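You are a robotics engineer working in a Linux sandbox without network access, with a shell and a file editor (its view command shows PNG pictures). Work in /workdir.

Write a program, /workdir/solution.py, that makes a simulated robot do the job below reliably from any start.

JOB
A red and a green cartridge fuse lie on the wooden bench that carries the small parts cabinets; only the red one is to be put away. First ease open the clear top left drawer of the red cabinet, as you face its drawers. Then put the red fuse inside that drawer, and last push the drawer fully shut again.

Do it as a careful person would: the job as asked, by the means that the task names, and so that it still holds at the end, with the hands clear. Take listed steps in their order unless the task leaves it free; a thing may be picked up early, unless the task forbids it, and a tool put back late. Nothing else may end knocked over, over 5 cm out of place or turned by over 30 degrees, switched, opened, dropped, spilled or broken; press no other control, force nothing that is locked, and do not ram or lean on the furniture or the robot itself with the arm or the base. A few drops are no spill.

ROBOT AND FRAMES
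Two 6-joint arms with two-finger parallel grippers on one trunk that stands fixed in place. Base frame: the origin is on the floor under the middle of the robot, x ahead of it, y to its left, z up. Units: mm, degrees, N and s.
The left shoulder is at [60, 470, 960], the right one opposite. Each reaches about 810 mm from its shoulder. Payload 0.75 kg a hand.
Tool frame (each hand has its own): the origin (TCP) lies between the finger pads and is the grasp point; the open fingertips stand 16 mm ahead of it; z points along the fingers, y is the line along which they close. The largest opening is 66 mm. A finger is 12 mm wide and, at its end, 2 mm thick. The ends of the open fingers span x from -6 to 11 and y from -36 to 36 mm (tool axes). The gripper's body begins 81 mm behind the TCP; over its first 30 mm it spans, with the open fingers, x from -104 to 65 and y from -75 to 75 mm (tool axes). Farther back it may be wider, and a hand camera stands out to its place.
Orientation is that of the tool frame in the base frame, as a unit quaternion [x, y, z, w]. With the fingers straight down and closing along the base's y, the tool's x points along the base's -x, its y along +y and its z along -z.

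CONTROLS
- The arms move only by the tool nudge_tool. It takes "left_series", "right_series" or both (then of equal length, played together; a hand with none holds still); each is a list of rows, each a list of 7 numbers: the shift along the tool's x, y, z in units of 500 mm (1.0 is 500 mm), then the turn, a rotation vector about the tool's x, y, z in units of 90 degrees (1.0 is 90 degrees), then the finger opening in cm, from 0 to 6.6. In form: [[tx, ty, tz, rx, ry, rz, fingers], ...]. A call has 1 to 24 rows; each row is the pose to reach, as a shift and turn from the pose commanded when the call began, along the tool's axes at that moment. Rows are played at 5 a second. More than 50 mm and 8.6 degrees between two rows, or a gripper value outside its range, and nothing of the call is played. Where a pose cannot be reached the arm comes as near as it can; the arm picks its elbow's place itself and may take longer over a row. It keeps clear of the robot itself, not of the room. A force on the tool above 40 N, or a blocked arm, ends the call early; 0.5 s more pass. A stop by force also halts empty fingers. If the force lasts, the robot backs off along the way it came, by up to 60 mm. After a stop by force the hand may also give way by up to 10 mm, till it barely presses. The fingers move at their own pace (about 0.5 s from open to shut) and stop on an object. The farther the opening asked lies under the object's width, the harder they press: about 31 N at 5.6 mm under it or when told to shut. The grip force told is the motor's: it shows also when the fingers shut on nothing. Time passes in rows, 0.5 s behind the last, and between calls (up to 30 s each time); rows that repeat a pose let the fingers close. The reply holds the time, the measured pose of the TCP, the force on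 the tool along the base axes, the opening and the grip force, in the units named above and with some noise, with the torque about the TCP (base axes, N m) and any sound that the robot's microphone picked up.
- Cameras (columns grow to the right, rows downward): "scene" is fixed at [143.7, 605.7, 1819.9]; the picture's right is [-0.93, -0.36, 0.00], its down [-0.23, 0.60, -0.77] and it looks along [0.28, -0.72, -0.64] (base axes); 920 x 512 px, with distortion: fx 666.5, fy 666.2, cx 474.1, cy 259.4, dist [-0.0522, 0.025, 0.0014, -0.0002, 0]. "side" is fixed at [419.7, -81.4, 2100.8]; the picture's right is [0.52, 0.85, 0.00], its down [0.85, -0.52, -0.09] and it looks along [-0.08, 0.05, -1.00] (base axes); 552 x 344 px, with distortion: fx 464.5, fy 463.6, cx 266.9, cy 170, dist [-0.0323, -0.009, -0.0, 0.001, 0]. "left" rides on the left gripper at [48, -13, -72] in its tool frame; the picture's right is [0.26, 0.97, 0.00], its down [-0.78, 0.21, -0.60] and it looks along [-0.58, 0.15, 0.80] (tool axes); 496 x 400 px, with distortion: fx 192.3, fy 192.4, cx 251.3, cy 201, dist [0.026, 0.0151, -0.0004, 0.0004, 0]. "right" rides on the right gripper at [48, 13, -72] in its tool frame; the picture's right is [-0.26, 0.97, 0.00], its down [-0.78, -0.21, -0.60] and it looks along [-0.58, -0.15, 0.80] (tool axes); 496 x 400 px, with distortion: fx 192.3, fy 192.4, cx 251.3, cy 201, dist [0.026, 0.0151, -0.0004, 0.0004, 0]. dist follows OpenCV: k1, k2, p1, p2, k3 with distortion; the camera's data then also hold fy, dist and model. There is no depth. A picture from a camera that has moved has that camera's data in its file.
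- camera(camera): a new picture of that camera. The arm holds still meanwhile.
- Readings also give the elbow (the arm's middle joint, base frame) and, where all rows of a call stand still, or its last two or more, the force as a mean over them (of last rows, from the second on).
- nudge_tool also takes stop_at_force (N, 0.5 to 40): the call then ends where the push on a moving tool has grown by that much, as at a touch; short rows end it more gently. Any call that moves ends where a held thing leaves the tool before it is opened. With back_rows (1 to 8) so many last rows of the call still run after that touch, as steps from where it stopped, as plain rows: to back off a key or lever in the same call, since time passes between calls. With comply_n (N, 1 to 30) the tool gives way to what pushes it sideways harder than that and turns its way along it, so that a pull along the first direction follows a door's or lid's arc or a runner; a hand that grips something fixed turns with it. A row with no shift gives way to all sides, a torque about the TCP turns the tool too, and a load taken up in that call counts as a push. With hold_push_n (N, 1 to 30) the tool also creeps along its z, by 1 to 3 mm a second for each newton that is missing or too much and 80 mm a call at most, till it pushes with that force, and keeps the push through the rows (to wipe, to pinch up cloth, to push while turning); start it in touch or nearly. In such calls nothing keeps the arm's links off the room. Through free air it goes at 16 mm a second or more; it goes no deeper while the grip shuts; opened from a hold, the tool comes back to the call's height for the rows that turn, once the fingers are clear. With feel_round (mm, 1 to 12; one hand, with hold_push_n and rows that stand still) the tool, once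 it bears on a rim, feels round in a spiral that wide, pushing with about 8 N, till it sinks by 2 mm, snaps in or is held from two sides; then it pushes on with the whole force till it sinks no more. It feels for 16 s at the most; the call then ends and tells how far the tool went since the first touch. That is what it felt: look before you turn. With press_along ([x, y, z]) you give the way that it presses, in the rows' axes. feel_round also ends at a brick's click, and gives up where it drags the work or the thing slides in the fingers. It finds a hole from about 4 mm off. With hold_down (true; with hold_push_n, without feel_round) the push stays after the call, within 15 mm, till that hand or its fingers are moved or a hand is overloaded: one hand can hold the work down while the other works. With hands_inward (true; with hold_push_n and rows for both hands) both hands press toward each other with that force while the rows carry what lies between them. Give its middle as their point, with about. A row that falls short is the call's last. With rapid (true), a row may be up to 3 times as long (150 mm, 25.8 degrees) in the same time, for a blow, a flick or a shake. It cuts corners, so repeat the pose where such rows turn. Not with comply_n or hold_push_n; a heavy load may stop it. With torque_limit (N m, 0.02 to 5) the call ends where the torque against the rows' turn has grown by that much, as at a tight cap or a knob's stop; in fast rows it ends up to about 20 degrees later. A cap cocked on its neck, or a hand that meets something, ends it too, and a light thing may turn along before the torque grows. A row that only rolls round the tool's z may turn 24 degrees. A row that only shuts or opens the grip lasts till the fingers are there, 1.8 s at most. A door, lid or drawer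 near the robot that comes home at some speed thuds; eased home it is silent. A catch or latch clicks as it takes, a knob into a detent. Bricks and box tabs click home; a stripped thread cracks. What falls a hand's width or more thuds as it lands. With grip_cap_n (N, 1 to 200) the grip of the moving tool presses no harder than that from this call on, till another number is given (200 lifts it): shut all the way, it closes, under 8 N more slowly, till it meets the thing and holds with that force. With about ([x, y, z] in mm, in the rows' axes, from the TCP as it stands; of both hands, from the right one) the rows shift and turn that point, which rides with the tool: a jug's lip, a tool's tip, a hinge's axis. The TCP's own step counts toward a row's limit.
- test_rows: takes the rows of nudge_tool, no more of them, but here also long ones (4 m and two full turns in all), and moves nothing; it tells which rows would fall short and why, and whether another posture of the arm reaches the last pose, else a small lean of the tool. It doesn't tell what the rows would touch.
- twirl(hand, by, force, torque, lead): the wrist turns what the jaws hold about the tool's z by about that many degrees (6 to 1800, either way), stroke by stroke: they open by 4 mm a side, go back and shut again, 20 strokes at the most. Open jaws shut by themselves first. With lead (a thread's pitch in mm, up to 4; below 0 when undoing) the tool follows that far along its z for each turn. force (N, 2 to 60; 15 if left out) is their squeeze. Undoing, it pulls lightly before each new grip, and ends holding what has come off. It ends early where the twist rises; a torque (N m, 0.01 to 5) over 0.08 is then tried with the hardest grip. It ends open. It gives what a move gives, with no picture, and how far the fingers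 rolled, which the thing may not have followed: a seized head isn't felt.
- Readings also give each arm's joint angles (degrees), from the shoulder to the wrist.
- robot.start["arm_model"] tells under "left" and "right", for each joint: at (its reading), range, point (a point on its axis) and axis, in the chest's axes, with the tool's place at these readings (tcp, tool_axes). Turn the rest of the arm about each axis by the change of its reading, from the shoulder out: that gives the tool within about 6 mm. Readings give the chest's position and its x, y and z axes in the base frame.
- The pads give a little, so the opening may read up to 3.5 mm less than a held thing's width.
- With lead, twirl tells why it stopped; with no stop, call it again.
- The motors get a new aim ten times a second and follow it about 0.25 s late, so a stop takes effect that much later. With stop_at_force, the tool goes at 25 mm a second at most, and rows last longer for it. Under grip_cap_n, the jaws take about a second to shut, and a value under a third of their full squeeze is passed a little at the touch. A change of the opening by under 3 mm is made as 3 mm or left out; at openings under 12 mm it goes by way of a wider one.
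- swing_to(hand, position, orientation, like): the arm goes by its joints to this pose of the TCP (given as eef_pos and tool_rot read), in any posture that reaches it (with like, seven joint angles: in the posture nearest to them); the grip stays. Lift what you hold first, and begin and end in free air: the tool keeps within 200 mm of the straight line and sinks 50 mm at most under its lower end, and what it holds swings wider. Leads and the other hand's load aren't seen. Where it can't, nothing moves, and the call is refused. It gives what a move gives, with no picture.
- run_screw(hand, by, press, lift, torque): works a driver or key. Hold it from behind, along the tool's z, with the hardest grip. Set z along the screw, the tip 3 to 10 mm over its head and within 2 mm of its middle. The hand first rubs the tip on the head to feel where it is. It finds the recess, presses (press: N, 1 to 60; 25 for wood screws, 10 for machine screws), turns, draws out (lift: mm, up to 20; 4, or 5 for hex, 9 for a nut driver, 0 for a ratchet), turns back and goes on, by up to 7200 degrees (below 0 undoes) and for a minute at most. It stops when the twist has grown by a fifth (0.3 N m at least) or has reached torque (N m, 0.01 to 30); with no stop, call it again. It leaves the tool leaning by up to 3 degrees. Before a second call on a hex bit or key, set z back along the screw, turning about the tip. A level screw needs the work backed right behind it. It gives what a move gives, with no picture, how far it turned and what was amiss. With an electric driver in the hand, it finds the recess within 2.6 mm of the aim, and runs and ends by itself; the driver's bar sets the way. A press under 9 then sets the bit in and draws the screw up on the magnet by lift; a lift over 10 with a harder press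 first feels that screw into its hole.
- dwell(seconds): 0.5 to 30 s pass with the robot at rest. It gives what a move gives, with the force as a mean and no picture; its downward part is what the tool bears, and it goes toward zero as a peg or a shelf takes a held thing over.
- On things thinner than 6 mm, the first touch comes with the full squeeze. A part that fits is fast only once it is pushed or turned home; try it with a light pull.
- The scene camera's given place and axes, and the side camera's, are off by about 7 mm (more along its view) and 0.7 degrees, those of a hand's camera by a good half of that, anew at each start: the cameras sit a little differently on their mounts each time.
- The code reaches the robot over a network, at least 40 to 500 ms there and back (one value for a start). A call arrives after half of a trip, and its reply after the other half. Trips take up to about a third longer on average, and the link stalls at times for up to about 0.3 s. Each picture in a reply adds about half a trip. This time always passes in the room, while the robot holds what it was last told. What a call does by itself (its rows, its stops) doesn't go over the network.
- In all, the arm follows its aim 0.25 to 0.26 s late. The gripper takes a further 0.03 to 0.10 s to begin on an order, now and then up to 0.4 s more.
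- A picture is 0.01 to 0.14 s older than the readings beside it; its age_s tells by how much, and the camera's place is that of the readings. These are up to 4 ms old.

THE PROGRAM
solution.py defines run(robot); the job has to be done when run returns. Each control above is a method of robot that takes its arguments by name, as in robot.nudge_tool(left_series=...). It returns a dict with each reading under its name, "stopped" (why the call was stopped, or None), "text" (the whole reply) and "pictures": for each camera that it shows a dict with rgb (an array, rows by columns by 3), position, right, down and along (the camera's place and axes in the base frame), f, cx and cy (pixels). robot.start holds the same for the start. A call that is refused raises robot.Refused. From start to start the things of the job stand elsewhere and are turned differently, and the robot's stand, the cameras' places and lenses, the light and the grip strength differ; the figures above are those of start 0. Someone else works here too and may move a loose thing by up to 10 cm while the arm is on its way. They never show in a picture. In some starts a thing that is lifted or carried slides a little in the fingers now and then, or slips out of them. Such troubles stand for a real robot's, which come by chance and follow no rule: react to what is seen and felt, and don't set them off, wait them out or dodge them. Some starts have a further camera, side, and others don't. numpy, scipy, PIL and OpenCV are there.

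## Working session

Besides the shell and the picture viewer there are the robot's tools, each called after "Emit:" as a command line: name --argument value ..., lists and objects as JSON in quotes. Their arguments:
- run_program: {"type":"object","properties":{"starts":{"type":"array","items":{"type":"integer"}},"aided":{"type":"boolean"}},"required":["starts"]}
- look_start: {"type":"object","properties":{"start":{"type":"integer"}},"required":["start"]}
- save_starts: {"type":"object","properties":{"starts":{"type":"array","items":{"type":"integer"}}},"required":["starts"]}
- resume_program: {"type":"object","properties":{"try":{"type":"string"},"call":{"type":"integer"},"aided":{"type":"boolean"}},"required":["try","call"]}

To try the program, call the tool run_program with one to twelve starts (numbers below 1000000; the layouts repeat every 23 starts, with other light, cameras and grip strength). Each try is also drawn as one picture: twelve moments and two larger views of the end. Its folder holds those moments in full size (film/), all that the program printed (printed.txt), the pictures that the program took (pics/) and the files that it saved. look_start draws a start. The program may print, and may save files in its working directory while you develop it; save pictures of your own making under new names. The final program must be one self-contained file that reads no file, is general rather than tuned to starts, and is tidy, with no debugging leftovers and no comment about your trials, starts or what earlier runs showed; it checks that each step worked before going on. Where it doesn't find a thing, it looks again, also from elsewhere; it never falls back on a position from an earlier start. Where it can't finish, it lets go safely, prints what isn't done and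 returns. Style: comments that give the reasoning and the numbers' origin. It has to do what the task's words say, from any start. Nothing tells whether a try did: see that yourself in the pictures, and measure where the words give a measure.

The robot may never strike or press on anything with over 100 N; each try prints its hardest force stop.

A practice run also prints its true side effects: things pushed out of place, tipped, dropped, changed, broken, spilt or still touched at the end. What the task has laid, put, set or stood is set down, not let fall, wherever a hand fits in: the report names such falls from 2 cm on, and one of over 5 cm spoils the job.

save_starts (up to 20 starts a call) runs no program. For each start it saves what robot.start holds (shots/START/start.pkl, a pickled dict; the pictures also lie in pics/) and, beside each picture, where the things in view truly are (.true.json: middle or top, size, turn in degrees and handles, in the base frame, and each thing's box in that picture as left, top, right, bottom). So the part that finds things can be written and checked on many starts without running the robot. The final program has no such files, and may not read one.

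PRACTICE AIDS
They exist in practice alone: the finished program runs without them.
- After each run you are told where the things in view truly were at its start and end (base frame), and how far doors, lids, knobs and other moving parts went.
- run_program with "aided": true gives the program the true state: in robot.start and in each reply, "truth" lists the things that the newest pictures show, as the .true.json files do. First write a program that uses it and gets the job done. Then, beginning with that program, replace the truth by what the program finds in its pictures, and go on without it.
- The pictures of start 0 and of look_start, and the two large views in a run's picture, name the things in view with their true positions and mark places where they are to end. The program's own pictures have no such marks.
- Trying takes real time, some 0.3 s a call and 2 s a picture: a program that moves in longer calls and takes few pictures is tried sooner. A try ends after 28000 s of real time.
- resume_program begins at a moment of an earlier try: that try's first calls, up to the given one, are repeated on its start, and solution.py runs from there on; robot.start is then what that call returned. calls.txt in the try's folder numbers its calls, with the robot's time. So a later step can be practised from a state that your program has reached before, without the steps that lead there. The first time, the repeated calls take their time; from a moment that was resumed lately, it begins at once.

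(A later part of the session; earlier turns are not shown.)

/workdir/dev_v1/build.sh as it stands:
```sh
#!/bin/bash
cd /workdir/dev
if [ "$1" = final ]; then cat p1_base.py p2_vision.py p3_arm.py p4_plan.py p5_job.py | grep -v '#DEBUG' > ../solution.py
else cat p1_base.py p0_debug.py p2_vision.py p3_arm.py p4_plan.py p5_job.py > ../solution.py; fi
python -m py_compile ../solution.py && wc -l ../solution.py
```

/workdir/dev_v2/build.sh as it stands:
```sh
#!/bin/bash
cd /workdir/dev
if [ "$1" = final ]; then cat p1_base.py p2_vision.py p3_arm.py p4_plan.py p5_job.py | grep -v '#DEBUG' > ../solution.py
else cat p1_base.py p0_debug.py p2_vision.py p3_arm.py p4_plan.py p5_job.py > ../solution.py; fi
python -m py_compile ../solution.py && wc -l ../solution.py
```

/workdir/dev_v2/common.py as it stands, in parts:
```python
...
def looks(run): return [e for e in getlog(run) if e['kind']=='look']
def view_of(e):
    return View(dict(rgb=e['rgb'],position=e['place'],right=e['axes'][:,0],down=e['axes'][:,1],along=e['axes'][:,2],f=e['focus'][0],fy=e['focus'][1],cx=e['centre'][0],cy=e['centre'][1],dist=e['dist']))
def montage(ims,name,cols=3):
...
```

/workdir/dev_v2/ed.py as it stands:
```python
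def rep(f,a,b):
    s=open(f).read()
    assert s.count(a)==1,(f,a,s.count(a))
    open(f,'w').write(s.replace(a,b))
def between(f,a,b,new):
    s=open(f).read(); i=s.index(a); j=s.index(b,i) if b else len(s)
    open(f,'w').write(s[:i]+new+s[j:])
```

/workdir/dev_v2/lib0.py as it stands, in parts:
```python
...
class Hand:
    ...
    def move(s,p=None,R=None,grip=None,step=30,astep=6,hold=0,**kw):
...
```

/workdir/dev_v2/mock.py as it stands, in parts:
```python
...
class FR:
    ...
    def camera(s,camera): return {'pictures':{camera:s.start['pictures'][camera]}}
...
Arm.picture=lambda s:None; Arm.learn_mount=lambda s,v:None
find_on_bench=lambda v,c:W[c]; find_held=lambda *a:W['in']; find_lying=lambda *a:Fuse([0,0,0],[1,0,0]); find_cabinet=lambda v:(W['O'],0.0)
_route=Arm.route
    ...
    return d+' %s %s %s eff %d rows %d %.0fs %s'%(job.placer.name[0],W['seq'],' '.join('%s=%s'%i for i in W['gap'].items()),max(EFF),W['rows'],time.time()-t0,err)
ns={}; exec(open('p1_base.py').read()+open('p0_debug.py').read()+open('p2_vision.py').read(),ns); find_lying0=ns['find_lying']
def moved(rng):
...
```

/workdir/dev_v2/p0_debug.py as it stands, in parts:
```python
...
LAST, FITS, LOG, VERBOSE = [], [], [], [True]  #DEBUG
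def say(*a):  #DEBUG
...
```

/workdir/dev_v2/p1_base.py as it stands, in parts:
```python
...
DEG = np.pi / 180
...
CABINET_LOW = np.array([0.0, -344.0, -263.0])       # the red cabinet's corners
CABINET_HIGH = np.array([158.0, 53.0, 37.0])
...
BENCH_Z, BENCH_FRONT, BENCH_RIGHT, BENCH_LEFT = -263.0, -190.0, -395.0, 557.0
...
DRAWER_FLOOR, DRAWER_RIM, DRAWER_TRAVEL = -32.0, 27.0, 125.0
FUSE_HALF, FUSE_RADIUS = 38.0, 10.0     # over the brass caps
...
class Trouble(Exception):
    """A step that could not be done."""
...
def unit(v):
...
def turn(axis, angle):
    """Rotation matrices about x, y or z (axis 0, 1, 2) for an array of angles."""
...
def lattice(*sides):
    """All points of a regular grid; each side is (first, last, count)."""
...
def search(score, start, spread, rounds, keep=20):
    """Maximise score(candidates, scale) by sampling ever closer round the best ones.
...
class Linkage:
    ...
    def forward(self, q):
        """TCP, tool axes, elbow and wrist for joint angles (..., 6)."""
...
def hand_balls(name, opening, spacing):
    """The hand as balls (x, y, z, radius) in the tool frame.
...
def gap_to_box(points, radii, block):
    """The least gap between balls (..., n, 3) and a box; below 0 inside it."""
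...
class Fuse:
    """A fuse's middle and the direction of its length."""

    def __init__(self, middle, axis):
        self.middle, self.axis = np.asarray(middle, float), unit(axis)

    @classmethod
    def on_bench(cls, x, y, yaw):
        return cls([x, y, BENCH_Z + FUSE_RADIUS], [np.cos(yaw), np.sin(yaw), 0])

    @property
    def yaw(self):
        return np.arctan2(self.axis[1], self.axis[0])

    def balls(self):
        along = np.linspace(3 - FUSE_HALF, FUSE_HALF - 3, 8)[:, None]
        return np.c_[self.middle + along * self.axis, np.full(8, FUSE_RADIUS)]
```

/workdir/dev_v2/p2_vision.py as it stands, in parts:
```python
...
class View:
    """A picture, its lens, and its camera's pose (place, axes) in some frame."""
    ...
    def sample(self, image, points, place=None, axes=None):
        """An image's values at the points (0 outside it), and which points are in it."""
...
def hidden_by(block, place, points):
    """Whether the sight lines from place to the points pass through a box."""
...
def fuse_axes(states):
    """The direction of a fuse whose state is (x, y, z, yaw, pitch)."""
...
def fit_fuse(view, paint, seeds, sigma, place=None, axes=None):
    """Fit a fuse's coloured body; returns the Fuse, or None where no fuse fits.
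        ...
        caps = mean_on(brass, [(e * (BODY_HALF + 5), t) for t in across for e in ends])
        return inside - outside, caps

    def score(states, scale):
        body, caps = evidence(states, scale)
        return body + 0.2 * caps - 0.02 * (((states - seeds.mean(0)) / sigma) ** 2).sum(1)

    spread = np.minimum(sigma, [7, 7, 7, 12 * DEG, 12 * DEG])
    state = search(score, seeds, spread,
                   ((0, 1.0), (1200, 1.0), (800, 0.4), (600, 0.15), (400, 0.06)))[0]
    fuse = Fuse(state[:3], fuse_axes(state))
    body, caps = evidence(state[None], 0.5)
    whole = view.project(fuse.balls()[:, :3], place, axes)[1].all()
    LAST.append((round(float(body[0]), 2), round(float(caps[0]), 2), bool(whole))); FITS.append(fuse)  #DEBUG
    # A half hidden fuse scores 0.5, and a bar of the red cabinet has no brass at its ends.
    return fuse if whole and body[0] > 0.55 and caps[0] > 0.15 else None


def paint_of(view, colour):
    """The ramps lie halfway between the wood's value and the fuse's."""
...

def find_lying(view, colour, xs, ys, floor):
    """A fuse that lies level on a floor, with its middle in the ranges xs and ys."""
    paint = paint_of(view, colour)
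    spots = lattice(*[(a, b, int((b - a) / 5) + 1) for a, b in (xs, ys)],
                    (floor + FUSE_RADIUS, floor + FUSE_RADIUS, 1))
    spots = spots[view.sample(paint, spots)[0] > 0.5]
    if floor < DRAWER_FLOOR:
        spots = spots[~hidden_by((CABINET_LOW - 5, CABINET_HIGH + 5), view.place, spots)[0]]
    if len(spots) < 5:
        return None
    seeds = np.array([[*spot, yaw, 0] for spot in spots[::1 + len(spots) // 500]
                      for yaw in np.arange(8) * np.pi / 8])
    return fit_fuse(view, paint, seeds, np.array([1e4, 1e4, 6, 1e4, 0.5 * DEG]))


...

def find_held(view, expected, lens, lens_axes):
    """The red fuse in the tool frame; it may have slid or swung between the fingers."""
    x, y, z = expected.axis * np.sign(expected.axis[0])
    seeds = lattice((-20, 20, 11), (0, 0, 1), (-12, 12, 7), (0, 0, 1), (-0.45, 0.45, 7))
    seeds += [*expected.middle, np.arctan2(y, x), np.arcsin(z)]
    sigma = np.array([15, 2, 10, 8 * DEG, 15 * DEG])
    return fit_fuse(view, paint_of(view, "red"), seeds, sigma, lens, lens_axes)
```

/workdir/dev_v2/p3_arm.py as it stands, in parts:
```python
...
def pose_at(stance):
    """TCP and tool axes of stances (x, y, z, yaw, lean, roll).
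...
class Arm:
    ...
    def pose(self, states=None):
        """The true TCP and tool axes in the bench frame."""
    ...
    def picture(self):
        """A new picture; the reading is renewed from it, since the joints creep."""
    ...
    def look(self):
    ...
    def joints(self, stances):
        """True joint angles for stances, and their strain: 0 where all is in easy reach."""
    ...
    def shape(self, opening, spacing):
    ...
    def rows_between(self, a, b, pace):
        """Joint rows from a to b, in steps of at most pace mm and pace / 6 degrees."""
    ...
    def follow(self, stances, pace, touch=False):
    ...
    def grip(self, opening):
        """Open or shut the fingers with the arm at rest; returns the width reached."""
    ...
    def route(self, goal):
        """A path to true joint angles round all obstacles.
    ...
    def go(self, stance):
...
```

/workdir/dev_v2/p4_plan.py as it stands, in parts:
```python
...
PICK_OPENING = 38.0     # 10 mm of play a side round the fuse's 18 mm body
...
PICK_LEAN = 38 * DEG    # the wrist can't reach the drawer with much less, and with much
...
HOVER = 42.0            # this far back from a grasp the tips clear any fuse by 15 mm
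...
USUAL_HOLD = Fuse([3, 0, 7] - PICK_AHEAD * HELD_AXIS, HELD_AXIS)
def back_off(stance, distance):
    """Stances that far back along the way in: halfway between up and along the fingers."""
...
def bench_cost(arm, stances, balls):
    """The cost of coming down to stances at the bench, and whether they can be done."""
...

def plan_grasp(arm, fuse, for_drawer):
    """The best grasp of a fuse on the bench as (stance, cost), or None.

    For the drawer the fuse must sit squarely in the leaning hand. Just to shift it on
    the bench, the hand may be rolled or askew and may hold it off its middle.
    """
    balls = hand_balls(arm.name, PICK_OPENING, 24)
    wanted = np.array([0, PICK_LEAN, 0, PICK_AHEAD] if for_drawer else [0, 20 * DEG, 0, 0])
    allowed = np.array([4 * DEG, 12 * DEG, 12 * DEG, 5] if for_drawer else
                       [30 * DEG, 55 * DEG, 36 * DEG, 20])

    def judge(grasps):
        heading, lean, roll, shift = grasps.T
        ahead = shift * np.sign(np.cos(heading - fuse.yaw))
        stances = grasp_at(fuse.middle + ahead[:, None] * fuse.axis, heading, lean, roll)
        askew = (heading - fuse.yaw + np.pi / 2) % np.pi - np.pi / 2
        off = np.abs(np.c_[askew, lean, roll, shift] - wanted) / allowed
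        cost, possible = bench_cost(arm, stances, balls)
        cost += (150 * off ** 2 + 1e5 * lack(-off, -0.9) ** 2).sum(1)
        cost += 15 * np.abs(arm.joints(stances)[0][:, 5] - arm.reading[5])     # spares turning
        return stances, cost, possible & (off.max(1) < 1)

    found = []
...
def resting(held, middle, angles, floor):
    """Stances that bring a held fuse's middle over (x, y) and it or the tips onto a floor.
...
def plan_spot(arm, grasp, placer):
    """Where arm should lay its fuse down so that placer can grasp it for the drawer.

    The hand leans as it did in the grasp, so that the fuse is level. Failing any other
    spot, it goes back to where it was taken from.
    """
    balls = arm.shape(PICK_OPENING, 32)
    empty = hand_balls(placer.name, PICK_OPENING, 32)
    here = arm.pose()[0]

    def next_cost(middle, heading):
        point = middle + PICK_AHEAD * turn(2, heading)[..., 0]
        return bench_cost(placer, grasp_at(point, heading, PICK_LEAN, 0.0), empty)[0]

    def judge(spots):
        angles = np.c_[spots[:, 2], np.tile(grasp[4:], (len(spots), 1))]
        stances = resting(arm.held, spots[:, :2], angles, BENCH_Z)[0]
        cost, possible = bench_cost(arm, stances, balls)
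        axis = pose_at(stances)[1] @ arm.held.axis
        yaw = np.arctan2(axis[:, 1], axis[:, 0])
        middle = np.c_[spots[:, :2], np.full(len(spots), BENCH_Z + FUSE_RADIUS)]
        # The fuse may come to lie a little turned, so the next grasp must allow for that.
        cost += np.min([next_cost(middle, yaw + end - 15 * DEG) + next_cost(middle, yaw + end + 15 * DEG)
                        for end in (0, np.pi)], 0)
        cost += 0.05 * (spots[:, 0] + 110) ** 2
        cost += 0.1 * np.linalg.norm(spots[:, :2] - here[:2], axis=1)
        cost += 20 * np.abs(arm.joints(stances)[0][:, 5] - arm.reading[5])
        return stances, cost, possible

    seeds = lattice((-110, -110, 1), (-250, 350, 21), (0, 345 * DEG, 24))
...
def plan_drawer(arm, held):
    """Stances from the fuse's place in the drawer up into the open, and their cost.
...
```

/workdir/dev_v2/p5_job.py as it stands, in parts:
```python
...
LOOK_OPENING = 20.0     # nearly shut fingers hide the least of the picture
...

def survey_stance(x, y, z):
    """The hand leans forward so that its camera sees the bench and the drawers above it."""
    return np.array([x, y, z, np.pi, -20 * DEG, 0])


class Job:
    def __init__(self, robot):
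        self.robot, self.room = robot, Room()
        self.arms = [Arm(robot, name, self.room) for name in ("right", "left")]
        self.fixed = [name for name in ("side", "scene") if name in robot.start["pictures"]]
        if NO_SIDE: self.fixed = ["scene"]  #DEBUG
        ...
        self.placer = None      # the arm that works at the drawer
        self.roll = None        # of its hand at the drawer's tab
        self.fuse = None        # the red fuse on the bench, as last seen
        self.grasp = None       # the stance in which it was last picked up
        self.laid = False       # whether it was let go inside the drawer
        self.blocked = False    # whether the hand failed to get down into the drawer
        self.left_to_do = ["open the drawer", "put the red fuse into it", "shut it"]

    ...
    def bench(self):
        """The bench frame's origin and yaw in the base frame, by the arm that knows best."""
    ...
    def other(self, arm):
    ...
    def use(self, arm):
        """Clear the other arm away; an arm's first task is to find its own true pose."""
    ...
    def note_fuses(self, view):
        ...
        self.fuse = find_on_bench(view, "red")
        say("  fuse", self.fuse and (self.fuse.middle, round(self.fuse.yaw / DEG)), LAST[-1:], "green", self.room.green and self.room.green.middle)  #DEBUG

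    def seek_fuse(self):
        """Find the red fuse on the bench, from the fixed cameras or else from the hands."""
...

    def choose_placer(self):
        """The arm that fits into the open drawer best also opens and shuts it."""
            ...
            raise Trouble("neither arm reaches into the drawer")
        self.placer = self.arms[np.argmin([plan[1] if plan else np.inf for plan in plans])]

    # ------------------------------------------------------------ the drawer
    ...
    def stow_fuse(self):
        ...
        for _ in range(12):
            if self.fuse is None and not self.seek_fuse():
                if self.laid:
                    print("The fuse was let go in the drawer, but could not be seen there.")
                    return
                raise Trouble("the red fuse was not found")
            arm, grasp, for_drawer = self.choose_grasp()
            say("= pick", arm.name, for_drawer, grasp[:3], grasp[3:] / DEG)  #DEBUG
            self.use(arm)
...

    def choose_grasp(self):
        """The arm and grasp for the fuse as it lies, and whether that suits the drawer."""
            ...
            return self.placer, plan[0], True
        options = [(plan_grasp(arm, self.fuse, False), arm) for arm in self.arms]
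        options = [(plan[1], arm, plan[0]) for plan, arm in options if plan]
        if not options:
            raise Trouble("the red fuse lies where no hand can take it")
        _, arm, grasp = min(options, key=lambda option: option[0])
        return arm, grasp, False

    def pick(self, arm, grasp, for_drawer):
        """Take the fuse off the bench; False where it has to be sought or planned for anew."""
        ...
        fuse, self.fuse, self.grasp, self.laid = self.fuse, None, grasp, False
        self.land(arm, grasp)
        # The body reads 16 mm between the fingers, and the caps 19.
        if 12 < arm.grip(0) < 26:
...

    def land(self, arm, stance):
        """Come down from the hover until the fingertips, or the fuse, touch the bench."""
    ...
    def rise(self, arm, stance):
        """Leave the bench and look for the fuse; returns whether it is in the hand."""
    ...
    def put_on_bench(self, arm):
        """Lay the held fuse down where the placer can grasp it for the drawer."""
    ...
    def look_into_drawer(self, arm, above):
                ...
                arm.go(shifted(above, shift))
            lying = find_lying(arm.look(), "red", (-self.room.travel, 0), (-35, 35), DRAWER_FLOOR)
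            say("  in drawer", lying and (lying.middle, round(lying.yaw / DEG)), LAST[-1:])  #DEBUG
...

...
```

```bash
cd /workdir/dev; cat > e14.py <<'EOF'
from ed import *
# --- the fuse
rep('p1_base.py','''    """A fuse's middle and the direction of its length."""

    def __init__(self, middle, axis):
        self.middle, self.axis = np.asarray(middle, float), unit(axis)

    @classmethod
    def on_bench(cls, x, y, yaw):
        return cls([x, y, BENCH_Z + FUSE_RADIUS], [np.cos(yaw), np.sin(yaw), 0])

''','''    """A fuse's middle, the direction of its length, and how well it matched its picture."""

    def __init__(self, middle, axis, match=0.0):
        self.middle, self.axis, self.match = np.asarray(middle, float), unit(axis), match

    @classmethod  #DEBUG
    def on_bench(cls, x, y, yaw):  #DEBUG
        return cls([x, y, BENCH_Z + FUSE_RADIUS], [np.cos(yaw), np.sin(yaw), 0])  #DEBUG
    @property
    def upright(self):
        return abs(self.axis[2]) > 0.7

''')
rep('p2_vision.py','''    state = search(score, seeds, spread,
                   ((0, 1.0), (1200, 1.0), (800, 0.4), (600, 0.15), (400, 0.06)))[0]
    fuse = Fuse(state[:3], fuse_axes(state))
''','''    state, match = search(score, seeds, spread,
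                          ((0, 1.0), (1200, 1.0), (800, 0.4), (600, 0.15), (400, 0.06)))
    fuse = Fuse(state[:3], fuse_axes(state), match)
''')
between('p2_vision.py','def find_lying(','def find_held(','''def find_resting(view, colour, xs, ys, floor, upright=False):
    """A fuse that lies level on a floor or stands on it, its middle in the ranges xs and ys."""
    paint = paint_of(view, colour)
    z, pitch = (floor + FUSE_HALF, 90 * DEG) if upright else (floor + FUSE_RADIUS, 0)
    spots = lattice(*[(a, b, int((b - a) / 5) + 1) for a, b in (xs, ys)], (z, z, 1))
    # The label may cover the middle, so an upright fuse is probed 20 mm under it.
    spots = spots[view.sample(paint, spots - [0, 0, 20 * upright])[0] > 0.5]
    if floor == BENCH_Z:
        spots = spots[~hidden_by((CABINET_LOW - 5, CABINET_HIGH + 5), view.place, spots)[0]]
    if len(spots) < 5:
        return None
    seeds = np.array([[*spot, yaw, pitch] for spot in spots[::1 + len(spots) // 500]
                      for yaw in np.arange(1 if upright else 8) * np.pi / 8])
    return fit_fuse(view, paint, seeds, np.array([1e4, 1e4, 6, 1e4, 0.5 * DEG]))


def find_on_bench(view, colour):
    """A fuse on the bench. The red one may stand on its end if it has fallen."""
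    area = (BENCH_FRONT - 20, -10), (BENCH_RIGHT, BENCH_LEFT), BENCH_Z
    fits = [find_resting(view, colour, *area, upright)
            for upright in ((False, True) if colour == "red" else (False,))]
    # Seen at a slant, an upright fuse looks like one that lies farther off. A fit that
    # reaches into the cabinet by more than a camera's error of 12 mm can't be right.
    fits = [fuse for fuse in fits if fuse and gap_to_box(
        fuse.balls()[:, :3], FUSE_RADIUS, np.array([CABINET_LOW, CABINET_HIGH])) > -12]
    return max(fits, key=lambda fuse: fuse.match, default=None)


''')
rep('p5_job.py','lying = find_lying(arm.look(), "red", (-self.room.travel, 0), (-35, 35), DRAWER_FLOOR)','lying = find_resting(arm.look(), "red", (-self.room.travel, 0), (-35, 35), DRAWER_FLOOR)')
# --- plans
rep('p4_plan.py','''    balls = hand_balls(arm.name, PICK_OPENING, 24)
    wanted = np.array([0, PICK_LEAN''','''    balls = hand_balls(arm.name, PICK_OPENING, 24)
    if fuse.upright:
        return plan_upright_grasp(arm, fuse, balls)
    wanted = np.array([0, PICK_LEAN''')
rep('p4_plan.py','''        cost += 15 * np.abs(arm.joints(stances)[0][:, 5] - arm.reading[5])     # spares turning
        return stances, cost, possible & (off.max(1) < 1)
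''','''        return stances, cost + detour(arm, stances), possible & (off.max(1) < 1)
''')
rep('p4_plan.py','''def plan_grasp(arm, fuse, for_drawer):''','''def detour(arm, stances):
    """A small cost for turning the joints, so that of like plans the nearest is kept."""
    return 20 * np.abs(arm.joints(stances)[0] - arm.reading).sum(-1)


def plan_upright_grasp(arm, fuse, balls):
    """Leaning back by a right angle, the hand gets its usual hold on an upright fuse."""
    angles = lattice((0, 355, 72), (-6, 6, 3), (0, 0, 1)) * DEG + [0, PICK_LEAN - 90 * DEG, 0]
    axes = pose_at(np.c_[0 * angles, angles])[1]
    stances = np.c_[fuse.middle - axes @ USUAL_HOLD.middle, angles]
    cost, possible = bench_cost(arm, stances, balls)
    cost = np.where(possible, cost + detour(arm, stances), np.inf)
    return (stances[cost.argmin()], cost.min()) if possible.any() else None


def plan_grasp(arm, fuse, for_drawer):''')
rep('p4_plan.py','''    The hand leans as it did in the grasp, so that the fuse is level. Failing any other
    spot, it goes back to where it was taken from.
    """
''','''    The hand leans so that the fuse is level, and is rolled as it was in the grasp.
    Failing any other spot, the fuse goes back to where it was taken from.
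    """
    tilt = np.arctan(arm.held.axis[2] / arm.held.axis[0]), grasp[5]
''')
rep('p4_plan.py','np.tile(grasp[4:], (len(spots), 1))','np.tile(tilt, (len(spots), 1))')
rep('p4_plan.py','''        cost += 20 * np.abs(arm.joints(stances)[0][:, 5] - arm.reading[5])
        return stances, cost, possible
''','''        cost += 20 * np.abs(arm.joints(stances)[0][:, 5] - arm.reading[5])
        return stances, cost, possible
''')
# --- job
rep('p5_job.py','''def survey_stance(x, y, z):
    """The hand leans forward so that its camera sees the bench and the drawers above it."""
    return np.array([x, y, z, np.pi, -20 * DEG, 0])
''','''def survey_stance(x, y, z, lean=20):
    """The hand leans forward so that its camera sees the bench and the drawers above it."""
    return np.array([x, y, z, np.pi, -lean * DEG, 0])
''')
between('p5_job.py','    def seek_fuse(self):','    def choose_placer(self):','''    def bench_views(self):
        """Pictures of the bench, from the fixed cameras and then from the hands."""
        origin, yaw = self.bench()
        for name in self.fixed:
            view = View(self.robot.camera(camera=name)["pictures"][name])
            view.place = (view.place - origin) @ turn(2, yaw)
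            view.axes = turn(2, -yaw) @ view.axes
            yield view
        for arm in (self.placer, self.other(self.placer)):
            self.use(arm)
            for inward in (450, 300, 150, 0):
                y = arm.state[7] - arm.side * inward
                if BENCH_RIGHT < y < BENCH_LEFT:
                    arm.opening = LOOK_OPENING
                    # With this lean the fingers don't hide the cabinets' foot.
                    arm.go(survey_stance(-260, y, -50, lean=38))
                    yield arm.look()

    def seek_fuse(self):
        """Look on till the red fuse is seen where it can be grasped; returns how, or None."""
        choice = self.fuse and self.choose_grasp()
        if not choice:
            for view in self.bench_views():
                self.note_fuses(view)
                choice = self.fuse and self.choose_grasp()
                if choice:
                    break
        return choice

''')
rep('p5_job.py','''            if self.fuse is None and not self.seek_fuse():
                if self.laid:
                    print("The fuse was let go in the drawer, but could not be seen there.")
                    return
                raise Trouble("the red fuse was not found")
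            arm, grasp, for_drawer = self.choose_grasp()
''','''            choice = self.seek_fuse()
            if not choice and self.laid:
                print("The fuse was let go in the drawer, but could not be seen there.")
                return
            if not choice:
                raise Trouble("the red fuse was not seen where a hand can take it")
            arm, grasp, for_drawer = choice
''')
rep('p5_job.py','''        options = [(plan_grasp(arm, self.fuse, False), arm) for arm in self.arms]
        options = [(plan[1], arm, plan[0]) for plan, arm in options if plan]
        if not options:
            raise Trouble("the red fuse lies where no hand can take it")
        _, arm, grasp = min(options, key=lambda option: option[0])
        return arm, grasp, False
''','''        plans = [plan_grasp(arm, self.fuse, False) for arm in self.arms]
        best = cheapest(plans)
        return plans[best] and (self.arms[best], plans[best][0], False)
''')
rep('p5_job.py','''        self.placer = self.arms[np.argmin([plan[1] if plan else np.inf for plan in plans])]
''','''        self.placer = self.arms[cheapest(plans)]
''')
rep('p5_job.py','''class Job:
''','''def cheapest(plans):
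    """The index of the best of some plans, each of which is (stances, cost) or None."""
    return np.argmin([plan[1] if plan else np.inf for plan in plans])


class Job:
''')
rep('p5_job.py','''        self.land(arm, grasp)
        # The body reads''','''        if fuse.upright:
            arm.follow([back_off(grasp, 20), grasp], 6)
        else:
            self.land(arm, grasp)
        # The body reads''')
rep('p5_job.py','''say("  fuse", self.fuse and (self.fuse.middle, round(self.fuse.yaw / DEG)), LAST[-1:],''','''say("  fuse", self.fuse and (self.fuse.middle, round(self.fuse.yaw / DEG), round(self.fuse.match, 2)),''')
rep('mock.py',"find_lying=lambda *a","find_resting=lambda *a")
rep('mock.py',"ns['find_lying']","ns['find_resting']")
EOF
python3 e14.py && ./build.sh && cat > t11.py <<'EOF'
exec(open('common.py').read())
VERBOSE[0]=0
for run in sys.argv[1:]:
    n=0
    for i,e in enumerate(looks(run)):
        v=view_of(e); a=find_on_bench(v,'red'); n+=a is not None
        if (a and a.upright) or (run=='15:239' and i>27): print(run,i,'cam',e['place'].round(),a and (a.middle.round(),round(a.yaw/DEG),round(a.match,2),a.upright))
    print(run,'found',n,flush=True)
EOF
python3 t11.py 15:239 12:2 12:9 13:132 13:133 13:134 13:137 > /tmp/a.txt & python3 t11.py 15:237 15:242 15:246 15:251 14:119 14:122 14:125 14:127 14:130 14:135 13:121 13:123 13:126 13:128 > /tmp/b.txt; wait; cat /tmp/a.txt /tmp/b.txt
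```

```text
1557 ../solution.py
15:239 28 cam [-335.   22.   38.] None
15:239 29 cam [-337.  172.   31.] None
15:239 30 cam [-338.  319.   29.] None
15:239 31 cam [-337.  469.   33.] None
15:239 32 cam [-337.   -9.   25.] None
15:239 33 cam [-339. -158.   27.] (array([ -25.,   45., -228.]), 156, 0.87, np.True_)
15:239 34 cam [-213.   31.  -21.] None
15:239 35 cam [ -63.   63. -133.] None
15:239 36 cam [-338.   23.   37.] None
15:239 37 cam [-336.  169.   31.] None
15:239 38 cam [-338.  318.   31.] None
15:239 39 cam [-336.  469.   34.] None
15:239 40 cam [-336.   -9.   27.] None
15:239 41 cam [-339. -156.   26.] (array([ -29.,   41., -225.]), -157, 0.91, np.True_)
15:239 42 cam [-218.   25.  -39.] None
15:239 43 cam [ -69.   39. -125.] None
15:239 44 cam [-337.   21.   38.] None
15:239 45 cam [-186.   45.  -34.] None
15:239 46 cam [ -58.   11. -128.] None
15:239 47 cam [-336.   18.   29.] None
15:239 48 cam [-164.  -69.  -38.] (array([ -25.,   45., -232.]), 180, 0.9, np.True_)
15:239 49 cam [ -63.   42. -129.] None
15:239 50 cam [-336.   17.   31.] None
15:239 51 cam [-189.  -10.  -40.] None
15:239 52 cam [ -56.   28. -134.] None
15:239 53 cam [-337.   19.   33.] None
15:239 54 cam [-206.    9.  -39.] None
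15:239 55 cam [ -63.   49. -131.] None
15:239 found 17
12:2 found 6
12:9 found 7
13:132 found 5
13:133 found 3
13:134 found 13
13:137 found 10
15:237 found 6
15:242 found 7
15:246 found 3
15:251 found 3
14:119 found 3
14:122 found 4
14:125 found 6
14:127 found 4
14:130 found 5
14:135 found 5
13:121 found 3
13:123 found 8
13:126 found 8
13:128 found 9
```

```bash
cd /workdir/dev; cat > e15.py <<'EOF'
from ed import *
rep('p2_vision.py','''    # The label may cover the middle, so an upright fuse is probed 20 mm under it.
    spots = spots[view.sample(paint, spots - [0, 0, 20 * upright])[0] > 0.5]
''','''    # The label may cover an upright fuse's middle, so it is probed over and under that.
    probes = spots + np.array([0, 0, 20 * upright]) * [[[1]], [[-1]]]
    spots = spots[view.sample(paint, probes)[0].max(0) > 0.5]
''')
EOF
python3 e15.py && ./build.sh && python3 t11.py 15:239 | awk '{printf "%s; ", $0} NR%2==0{print ""}'; grep -n "" /workdir/runs/015_start239/calls.txt | sed -n 85,125p | cut -d: -f2 | tr '\n' ';'
```

```text
1558 ../solution.py
15:239 28 cam [-335.   22.   38.] (array([ -34.,   42., -221.]), 162, 0.66, np.True_); 15:239 29 cam [-337.  172.   31.] None; 
15:239 30 cam [-338.  319.   29.] None; 15:239 31 cam [-337.  469.   33.] None; 
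15:239 32 cam [-337.   -9.   25.] None; 15:239 33 cam [-339. -158.   27.] (array([ -24.,   46., -229.]), -173, 0.87, np.True_); 
15:239 34 cam [-213.   31.  -21.] (array([ -23.,   43., -231.]), 9, 0.83, np.True_); 15:239 35 cam [ -63.   63. -133.] None; 
15:239 36 cam [-338.   23.   37.] (array([ -34.,   41., -221.]), -8, 0.65, np.True_); 15:239 37 cam [-336.  169.   31.] None; 
15:239 38 cam [-338.  318.   31.] (array([ -44.,   54., -213.]), 174, 0.75, np.True_); 15:239 39 cam [-336.  469.   34.] None; 
15:239 40 cam [-336.   -9.   27.] None; 15:239 41 cam [-339. -156.   26.] (array([ -28.,   42., -226.]), -10, 0.91, np.True_); 
15:239 42 cam [-218.   25.  -39.] (array([ -31.,   42., -224.]), -175, 0.73, np.True_); 15:239 43 cam [ -69.   39. -125.] None; 
15:239 44 cam [-337.   21.   38.] None; 15:239 45 cam [-186.   45.  -34.] (array([ -23.,   38., -233.]), -171, 0.74, np.True_); 
15:239 46 cam [ -58.   11. -128.] None; 15:239 47 cam [-336.   18.   29.] (array([ -38.,   38., -219.]), 14, 0.51, np.True_); 
15:239 48 cam [-164.  -69.  -38.] (array([ -25.,   45., -232.]), 156, 0.9, np.True_); 15:239 49 cam [ -63.   42. -129.] None; 
15:239 50 cam [-336.   17.   31.] (array([ -39.,   38., -217.]), 11, 0.5, np.True_); 15:239 51 cam [-189.  -10.  -40.] (array([ -26.,   40., -229.]), -157, 1.0, np.True_); 
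15:239 52 cam [ -56.   28. -134.] None; 15:239 53 cam [-337.   19.   33.] (array([ -24.,   38., -229.]), 178, 0.62, np.True_); 
15:239 54 cam [-206.    9.  -39.] (array([ -27.,   39., -228.]), 164, 0.79, np.True_); 15:239 55 cam [ -63.   49. -131.] None; 
15:239 found 28; 85 182.5 s nudge_tool;86 184.5 s nudge_tool;87 186.4 s nudge_tool;88 187.9 s nudge_tool;89 191.1 s nudge_tool;90 191.3 s camera;91 196.6 s nudge_tool;92 201.3 s nudge_tool;93 205.8 s nudge_tool;94 206.1 s camera;95 209.8 s nudge_tool;96 213.0 s nudge_tool;97 213.2 s camera;98 215.5 s nudge_tool;99 218.2 s nudge_tool;100 220.2 s nudge_tool;101 222.1 s nudge_tool;102 223.6 s nudge_tool;103 226.6 s nudge_tool;104 226.8 s camera;105 233.0 s nudge_tool;106 234.0 s swing_to;107 239.3 s nudge_tool;108 244.6 s nudge_tool;109 249.8 s nudge_tool;110 251.5 s nudge_tool;111 251.7 s camera;112 255.4 s nudge_tool;113 258.5 s nudge_tool;114 258.7 s camera;115 261.1 s nudge_tool;116 261.4 s camera;117 263.7 s nudge_tool;118 263.9 s camera;119 264.4 s camera;120 264.7 s camera;121 269.8 s nudge_tool;122 274.5 s nudge_tool;123 279.0 s nudge_tool;124 279.2 s camera;125 282.4 s nudge_tool;
```

```bash
cd /workdir/dev; cat >> p0_debug.py <<'EOF'

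TEST = "upright"  #DEBUG
def debug_test(job):  #DEBUG
    if not TEST: return  #DEBUG
    rng = np.random.default_rng(int(job.robot.start["pictures"]["scene"]["position"][0] * 100) % 100000)  #DEBUG
    for _ in range(6):  #DEBUG
        arm, grasp, for_drawer = job.seek_fuse()  #DEBUG
        job.use(arm)  #DEBUG
        if not job.pick(arm, grasp, for_drawer): continue  #DEBUG
        if for_drawer: break  #DEBUG
        job.put_on_bench(arm)  #DEBUG
    if TEST == "upright":  #DEBUG
        lean = np.arctan(arm.held.axis[2] / arm.held.axis[0]) - 90 * DEG  #DEBUG
        x = rng.choice([-32, -60, -110])  #DEBUG
        for _ in range(200):  #DEBUG
            y = rng.uniform(-150, 150)  #DEBUG
            angles = lattice((0, 355, 72), (0, 0, 1), (0, 0, 1)) * DEG + [0, lean, 0]  #DEBUG
            st = resting(arm.held, np.tile([x, y], (72, 1)), angles, BENCH_Z)[0]  #DEBUG
            st[:, 2] -= 7  #DEBUG
            cost, ok = bench_cost(arm, st, arm.shape(PICK_OPENING, 32))  #DEBUG
            if ok.any(): break  #DEBUG
            x -= 1  #DEBUG
        st = st[np.where(ok, cost, 1e9).argmin()]  #DEBUG
        say("TEST stand at", x, y, st[3:] / DEG)  #DEBUG
        arm.go(back_off(st, 90)); arm.look(); arm.go(back_off(st, HOVER)); job.land(arm, st); arm.grip(PICK_OPENING); job.rise(arm, st)  #DEBUG
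    else:  #DEBUG
        path = arm.route(arm.joints(plan_drawer(arm, arm.held)[0][-1])[0])  #DEBUG
        path = np.array(sum((arm.rows_between(a, b, 10) for a, b in zip([arm.reading + arm.state[:6], *path], path)), []))  #DEBUG
        z = arm.link.forward(path)[0][:, 2] + arm.state[8]  #DEBUG
        arm.move(path[:np.argmax(z > rng.uniform(-120, 30)) + 1][::-3][::-1])  #DEBUG
        say("TEST drop at", arm.pose()[0])  #DEBUG
        arm.grip(30)  #DEBUG
    job.fuse = None  #DEBUG
EOF
python3 - <<'EOF'
from ed import *
rep('p5_job.py','''        self.fuse = None
        for _ in range(12):
''','''        self.fuse = None
        debug_test(self)  #DEBUG
        for _ in range(12):
''')
EOF
./build.sh; tail -3 p0_debug.py; cat sum.py
```

```text
1592 ../solution.py
        say("TEST drop at", arm.pose()[0])  #DEBUG
        arm.grip(30)  #DEBUG
    job.fuse = None  #DEBUG
exec(open('common.py').read())
import os,re
np.set_printoptions(precision=1)
for d in sorted(glob.glob('/workdir/runs/%03d_*'%int(sys.argv[1]))):
    L=pickle.load(open(d+'/log.pkl','rb')) if os.path.exists(d+'/log.pkl') else []
    M=np.array([e['missed'] for e in L if e['kind']=='move' and not e['touch']])
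    t=open(d+'/debug.txt').read()
    print('#',os.path.basename(d),'err rms',np.sqrt((M**2).mean(0)) if len(M) else None,'max',abs(M).max(0) if len(M) else None,'grid',[e['n'] for e in L if e['kind']=='look'])
    keep=[l.strip() for l in t.splitlines() if re.match(r'\s*(= pick|= relay|travel|gap|down|gripped|in drawer|hold \S+ None|fuse None|STOPPED)',l)]
    print('   ',' | '.join(re.sub(r'\s+',' ',re.sub(r'(\.\d)\d+',r'\1',k.replace('array','').split(' green')[0]))[:70] for k in keep))
```

Emit:
run_program --starts '[9,0,4]'

```text
start 9: the program ran to its end; ended at 242 s after 121 calls; force stops 0; side effects: none; picture: runs/016_start9/film.png
truly, at the start (base frame, mm): top left connector cabinet drawer middle [613.0, -5.0, 1108.0], slid to 0.0 (shut 0.0, open 125.0); cartridge fuse middle [415.0, -6.0, 870.0], turned -22.0 degrees; top left terminal cabinet drawer middle [613.0, 445.0, 1108.0], slid to 0.0 (shut 0.0, open 125.0); second left terminal cabinet drawer middle [613.0, 445.0, 1035.0], slid to 0.0 (shut 0.0, open 125.0); top second terminal cabinet drawer middle [613.0, 348.0, 1108.0], slid to 0.0 (shut 0.0, open 125.0); wire nut middle [595.0, 366.0, 1030.0], turned 5.0 degrees; wire nut middle [601.0, -313.0, 1103.0], turned 2.0 degrees; second second terminal cabinet drawer middle [613.0, 348.0, 1035.0], slid to 0.0 (shut 0.0, open 125.0); wire nut middle [597.0, -313.0, 1030.0], turned -4.0 degrees; top right connector cabinet drawer middle [613.0, -296.0, 1108.0], slid to 0.0 (shut 0.0, open 125.0); wire nut middle [612.0, 331.0, 1030.0], turned -2.0 degrees; third left terminal cabinet drawer middle [613.0, 445.0, 962.0], slid to 0.0 (shut 0.0, open 125.0); second right connector cabinet drawer middle [613.0, -296.0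, 1035.0], slid to 0.0 (shut 0.0, open 125.0); top third terminal cabinet drawer middle [613.0, 251.0, 1108.0], slid to 0.0 (shut 0.0, open 125.0); wire nut middle [601.0, 331.0, 957.0], turned 1.0 degrees; third second terminal cabinet drawer middle [613.0, 348.0, 962.0], slid to 0.0 (shut 0.0, open 125.0)
truly, at the end (base frame, mm): top left connector cabinet drawer middle [493.0, -5.0, 1108.0], slid to 120.0 (shut 0.0, open 125.0); cartridge fuse middle [483.0, 34.0, 898.0], turned 144.0 degrees; top left connector cabinet drawer inside top [494.0, -5.0, 1091.0], turned -90.0 degrees; top left terminal cabinet drawer middle [613.0, 445.0, 1108.0], slid to 0.0 (shut 0.0, open 125.0); second left terminal cabinet drawer middle [613.0, 445.0, 1035.0], slid to 0.0 (shut 0.0, open 125.0); top second terminal cabinet drawer middle [613.0, 348.0, 1108.0], slid to 0.0 (shut 0.0, open 125.0); wire nut middle [595.0, 366.0, 1030.0], turned 5.0 degrees; second second terminal cabinet drawer middle [613.0, 348.0, 1035.0], slid to 0.0 (shut 0.0, open 125.0); top right connector cabinet drawer middle [613.0, -296.0, 1108.0], slid to 0.0 (shut 0.0, open 125.0); third left terminal cabinet drawer middle [613.0, 445.0, 962.0], slid to 0.0 (shut 0.0, open 125.0); second right connector cabinet drawer middle [613.0, -296.0, 1035.0], slid to 0.0 (shut 0.0, open 125.0); top third terminal cabinet drawer middle [613.0, 251.0, 1108.0], slid to 0.0 (shut 0.0, open 125.0); third second terminal cabinet drawer middle [613.0, 348.0, 962.0], slid to 0.0 (shut 0.0, open 125.0); second third terminal cabinet drawer middle [613.0, 251.0, 1035.0], slid to 0.0 (shut 0.0, open 125.0); third right connector cabinet drawer middle [613.0, -296.0, 962.0], slid to 0.0 (shut 0.0, open 125.0); bottom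 left terminal cabinet drawer middle [613.0, 445.0, 889.0], slid to 0.0 (shut 0.0, open 125.0)
truly, parts that move: top left connector cabinet drawer slides from 0 (shut) to 125 (open) mm: 0 at the start, 0 to 120 on the way, 120 at the end; top left terminal cabinet drawer slides from 0 (shut) to 125 (open) mm: 0 at the start, 0 to 0 on the way, 0 at the end; second left terminal cabinet drawer slides from 0 (shut) to 125 (open) mm: 0 at the start, 0 to 0 on the way, 0 at the end; top second terminal cabinet drawer slides from 0 (shut) to 125 (open) mm: 0 at the start, 0 to 0 on the way, 0 at the end; second second terminal cabinet drawer slides from 0 (shut) to 125 (open) mm: 0 at the start, 0 to 0 on the way, 0 at the end; top right connector cabinet drawer slides from 0 (shut) to 125 (open) mm: 0 at the start, 0 to 0 on the way, 0 at the end; third left terminal cabinet drawer slides from 0 (shut) to 125 (open) mm: 0 at the start, 0 to 0 on the way, 0 at the end; second right connector cabinet drawer slides from 0 (shut) to 125 (open) mm: 0 at the start, 0 to 0 on the way, 0 at the end
Stopped: the red fuse could not be brought into the drawer. Not done: put the red fuse into it, shut it.

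start 0: the program ran to its end; ended at 124 s after 48 calls; force stops 0; side effects: none; picture: runs/016_start0/film.png
truly, at the start (base frame, mm): top left connector cabinet drawer middle [613.0, -55.0, 1108.0], slid to 0.0 (shut 0.0, open 125.0); cartridge fuse middle [420.0, -23.0, 870.0], turned -157.0 degrees; top left terminal cabinet drawer middle [613.0, 395.0, 1108.0], slid to 0.0 (shut 0.0, open 125.0); wire nut middle [601.0, -363.0, 1103.0], turned 2.0 degrees; wire nut middle [603.0, -328.0, 1103.0], turned 3.0 degrees; top right connector cabinet drawer middle [613.0, -346.0, 1108.0], slid to 0.0 (shut 0.0, open 125.0); wire nut middle [597.0, -363.0, 1030.0], turned -4.0 degrees; second left terminal cabinet drawer middle [613.0, 395.0, 1035.0], slid to 0.0 (shut 0.0, open 125.0); second right connector cabinet drawer middle [613.0, -346.0, 1035.0], slid to 0.0 (shut 0.0, open 125.0); top second terminal cabinet drawer middle [613.0, 298.0, 1108.0], slid to 0.0 (shut 0.0, open 125.0); wire nut middle [610.0, -329.0, 1030.0], turned -5.0 degrees; third left terminal cabinet drawer middle [613.0, 395.0, 962.0], slid to 0.0 (shut 0.0, open 125.0); second second terminal cabinet drawer middle [613.0, 298.0, 1035.0], slid to 0.0 (shut 0.0, open 125.0); top third connector cabinet drawer middle [613.0, -249.0, 1108.0], slid to 0.0 (shut 0.0, open 125.0); third right connector cabinet drawer middle [613.0, -346.0, 962.0], slid to 0.0 (shut 0.0, open 125.0); second third connector cabinet drawer middle [613.0, -249.0, 1035.0], slid to 0.0 (shut 0.0, open 125.0)
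truly, at the end (base frame, mm): top left connector cabinet drawer middle [492.0, -55.0, 1108.0], slid to 121.1 (shut 0.0, open 125.0); cartridge fuse middle [437.0, -126.0, 870.0], turned 178.0 degrees; top left connector cabinet drawer inside top [493.0, -55.0, 1091.0], turned -90.0 degrees; top left terminal cabinet drawer middle [613.0, 395.0, 1108.0], slid to 0.0 (shut 0.0, open 125.0); top right connector cabinet drawer middle [613.0, -346.0, 1108.0], slid to 0.0 (shut 0.0, open 125.0); second left terminal cabinet drawer middle [613.0, 395.0, 1035.0], slid to 0.0 (shut 0.0, open 125.0); second right connector cabinet drawer middle [613.0, -346.0, 1035.0], slid to 0.0 (shut 0.0, open 125.0); top second terminal cabinet drawer middle [613.0, 298.0, 1108.0], slid to 0.0 (shut 0.0, open 125.0); third left terminal cabinet drawer middle [613.0, 395.0, 962.0], slid to 0.0 (shut 0.0, open 125.0); second second terminal cabinet drawer middle [613.0, 298.0, 1035.0], slid to 0.0 (shut 0.0, open 125.0); top third connector cabinet drawer middle [613.0, -249.0, 1108.0], slid to 0.0 (shut 0.0, open 125.0); third right connector cabinet drawer middle [613.0, -346.0, 962.0], slid to 0.0 (shut 0.0, open 125.0); second third connector cabinet drawer middle [613.0, -249.0, 1035.0], slid to 0.0 (shut 0.0, open 125.0); third second terminal cabinet drawer middle [613.0, 298.0, 962.0], slid to 0.0 (shut 0.0, open 125.0); top third terminal cabinet drawer middle [613.0, 201.0, 1108.0], slid to 0.0 (shut 0.0, open 125.0); bottom left terminal cabinet drawer middle [613.0, 395.0, 889.0], slid to 0.0 (shut 0.0, open 125.0)
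truly, parts that move: top left connector cabinet drawer slides from 0 (shut) to 125 (open) mm: 0 at the start, 0 to 121.1 on the way, 121.1 at the end; top left terminal cabinet drawer slides from 0 (shut) to 125 (open) mm: 0 at the start, 0 to 0 on the way, 0 at the end; top right connector cabinet drawer slides from 0 (shut) to 125 (open) mm: 0 at the start, 0 to 0 on the way, 0 at the end; second left terminal cabinet drawer slides from 0 (shut) to 125 (open) mm: 0 at the start, 0 to 0 on the way, 0 at the end; second right connector cabinet drawer slides from 0 (shut) to 125 (open) mm: 0 at the start, 0 to 0 on the way, 0 at the end; top second terminal cabinet drawer slides from 0 (shut) to 125 (open) mm: 0 at the start, 0 to 0 on the way, 0 at the end; third left terminal cabinet drawer slides from 0 (shut) to 125 (open) mm: 0 at the start, 0 to 0 on the way, 0 at the end; second second terminal cabinet drawer slides from 0 (shut) to 125 (open) mm: 0 at the start, 0 to 0 on the way, 0 at the end
Stopped: the right arm found no free way. Not done: put the red fuse into it, shut it.

start 4: the program ran to its end; ended at 245 s after 97 calls; force stops 0; side effects: none; picture: runs/016_start4/film.png
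truly, at the start (base frame, mm): top left connector cabinet drawer middle [563.0, -5.0, 1108.0], slid to 0.0 (shut 0.0, open 125.0); cartridge fuse middle [340.0, -60.0, 870.0], turned 26.0 degrees; top left terminal cabinet drawer middle [563.0, 445.0, 1108.0], slid to 0.0 (shut 0.0, open 125.0); second left terminal cabinet drawer middle [563.0, 445.0, 1035.0], slid to 0.0 (shut 0.0, open 125.0); top second terminal cabinet drawer middle [563.0, 348.0, 1108.0], slid to 0.0 (shut 0.0, open 125.0); wire nut middle [545.0, 366.0, 1030.0], turned 5.0 degrees; second second terminal cabinet drawer middle [563.0, 348.0, 1035.0], slid to 0.0 (shut 0.0, open 125.0); top right connector cabinet drawer middle [563.0, -296.0, 1108.0], slid to 0.0 (shut 0.0, open 125.0); third left terminal cabinet drawer middle [563.0, 445.0, 962.0], slid to 0.0 (shut 0.0, open 125.0); second right connector cabinet drawer middle [563.0, -296.0, 1035.0], slid to 0.0 (shut 0.0, open 125.0); top third terminal cabinet drawer middle [563.0, 251.0, 1108.0], slid to 0.0 (shut 0.0, open 125.0); third second terminal cabinet drawer middle [563.0, 348.0, 962.0], slid to 0.0 (shut 0.0, open 125.0); second third terminal cabinet drawer middle [563.0, 251.0, 1035.0], slid to 0.0 (shut 0.0, open 125.0); wire nut middle [551.0, 234.0, 1030.0], turned -1.0 degrees; third right connector cabinet drawer middle [563.0, -296.0, 962.0], slid to 0.0 (shut 0.0, open 125.0); bottom left terminal cabinet drawer middle [563.0, 445.0, 889.0], slid to 0.0 (shut 0.0, open 125.0)
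truly, at the end (base frame, mm): top left connector cabinet drawer middle [563.0, -5.0, 1108.0], slid to -0.0 (shut 0.0, open 125.0); cartridge fuse middle [558.0, -1.0, 1101.0], turned 24.0 degrees; top left terminal cabinet drawer middle [563.0, 445.0, 1108.0], slid to 0.0 (shut 0.0, open 125.0); second left terminal cabinet drawer middle [563.0, 445.0, 1035.0], slid to 0.0 (shut 0.0, open 125.0); top second terminal cabinet drawer middle [563.0, 348.0, 1108.0], slid to 0.0 (shut 0.0, open 125.0); wire nut middle [545.0, 366.0, 1030.0], turned 5.0 degrees; second second terminal cabinet drawer middle [563.0, 348.0, 1035.0], slid to 0.0 (shut 0.0, open 125.0); top right connector cabinet drawer middle [563.0, -296.0, 1108.0], slid to 0.0 (shut 0.0, open 125.0); third left terminal cabinet drawer middle [563.0, 445.0, 962.0], slid to 0.0 (shut 0.0, open 125.0); second right connector cabinet drawer middle [563.0, -296.0, 1035.0], slid to 0.0 (shut 0.0, open 125.0); top third terminal cabinet drawer middle [563.0, 251.0, 1108.0], slid to 0.0 (shut 0.0, open 125.0); third second terminal cabinet drawer middle [563.0, 348.0, 962.0], slid to 0.0 (shut 0.0, open 125.0); second third terminal cabinet drawer middle [563.0, 251.0, 1035.0], slid to 0.0 (shut 0.0, open 125.0); wire nut middle [551.0, 234.0, 1030.0], turned -1.0 degrees; third right connector cabinet drawer middle [563.0, -296.0, 962.0], slid to 0.0 (shut 0.0, open 125.0); bottom left terminal cabinet drawer middle [563.0, 445.0, 889.0], slid to 0.0 (shut 0.0, open 125.0)
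truly, parts that move: top left connector cabinet drawer slides from 0 (shut) to 125 (open) mm: 0 at the start, 0 to 122.7 on the way, -0 at the end; top left terminal cabinet drawer slides from 0 (shut) to 125 (open) mm: 0 at the start, 0 to 0 on the way, 0 at the end; second left terminal cabinet drawer slides from 0 (shut) to 125 (open) mm: 0 at the start, 0 to 0 on the way, 0 at the end; top second terminal cabinet drawer slides from 0 (shut) to 125 (open) mm: 0 at the start, 0 to 0 on the way, 0 at the end; second second terminal cabinet drawer slides from 0 (shut) to 125 (open) mm: 0 at the start, 0 to 0 on the way, 0 at the end; top right connector cabinet drawer slides from 0 (shut) to 125 (open) mm: 0 at the start, 0 to 0 on the way, 0 at the end; third left terminal cabinet drawer slides from 0 (shut) to 125 (open) mm: 0 at the start, 0 to 0 on the way, 0 at the end; second right connector cabinet drawer slides from 0 (shut) to 125 (open) mm: 0 at the start, 0 to 0 on the way, 0 at the end
```

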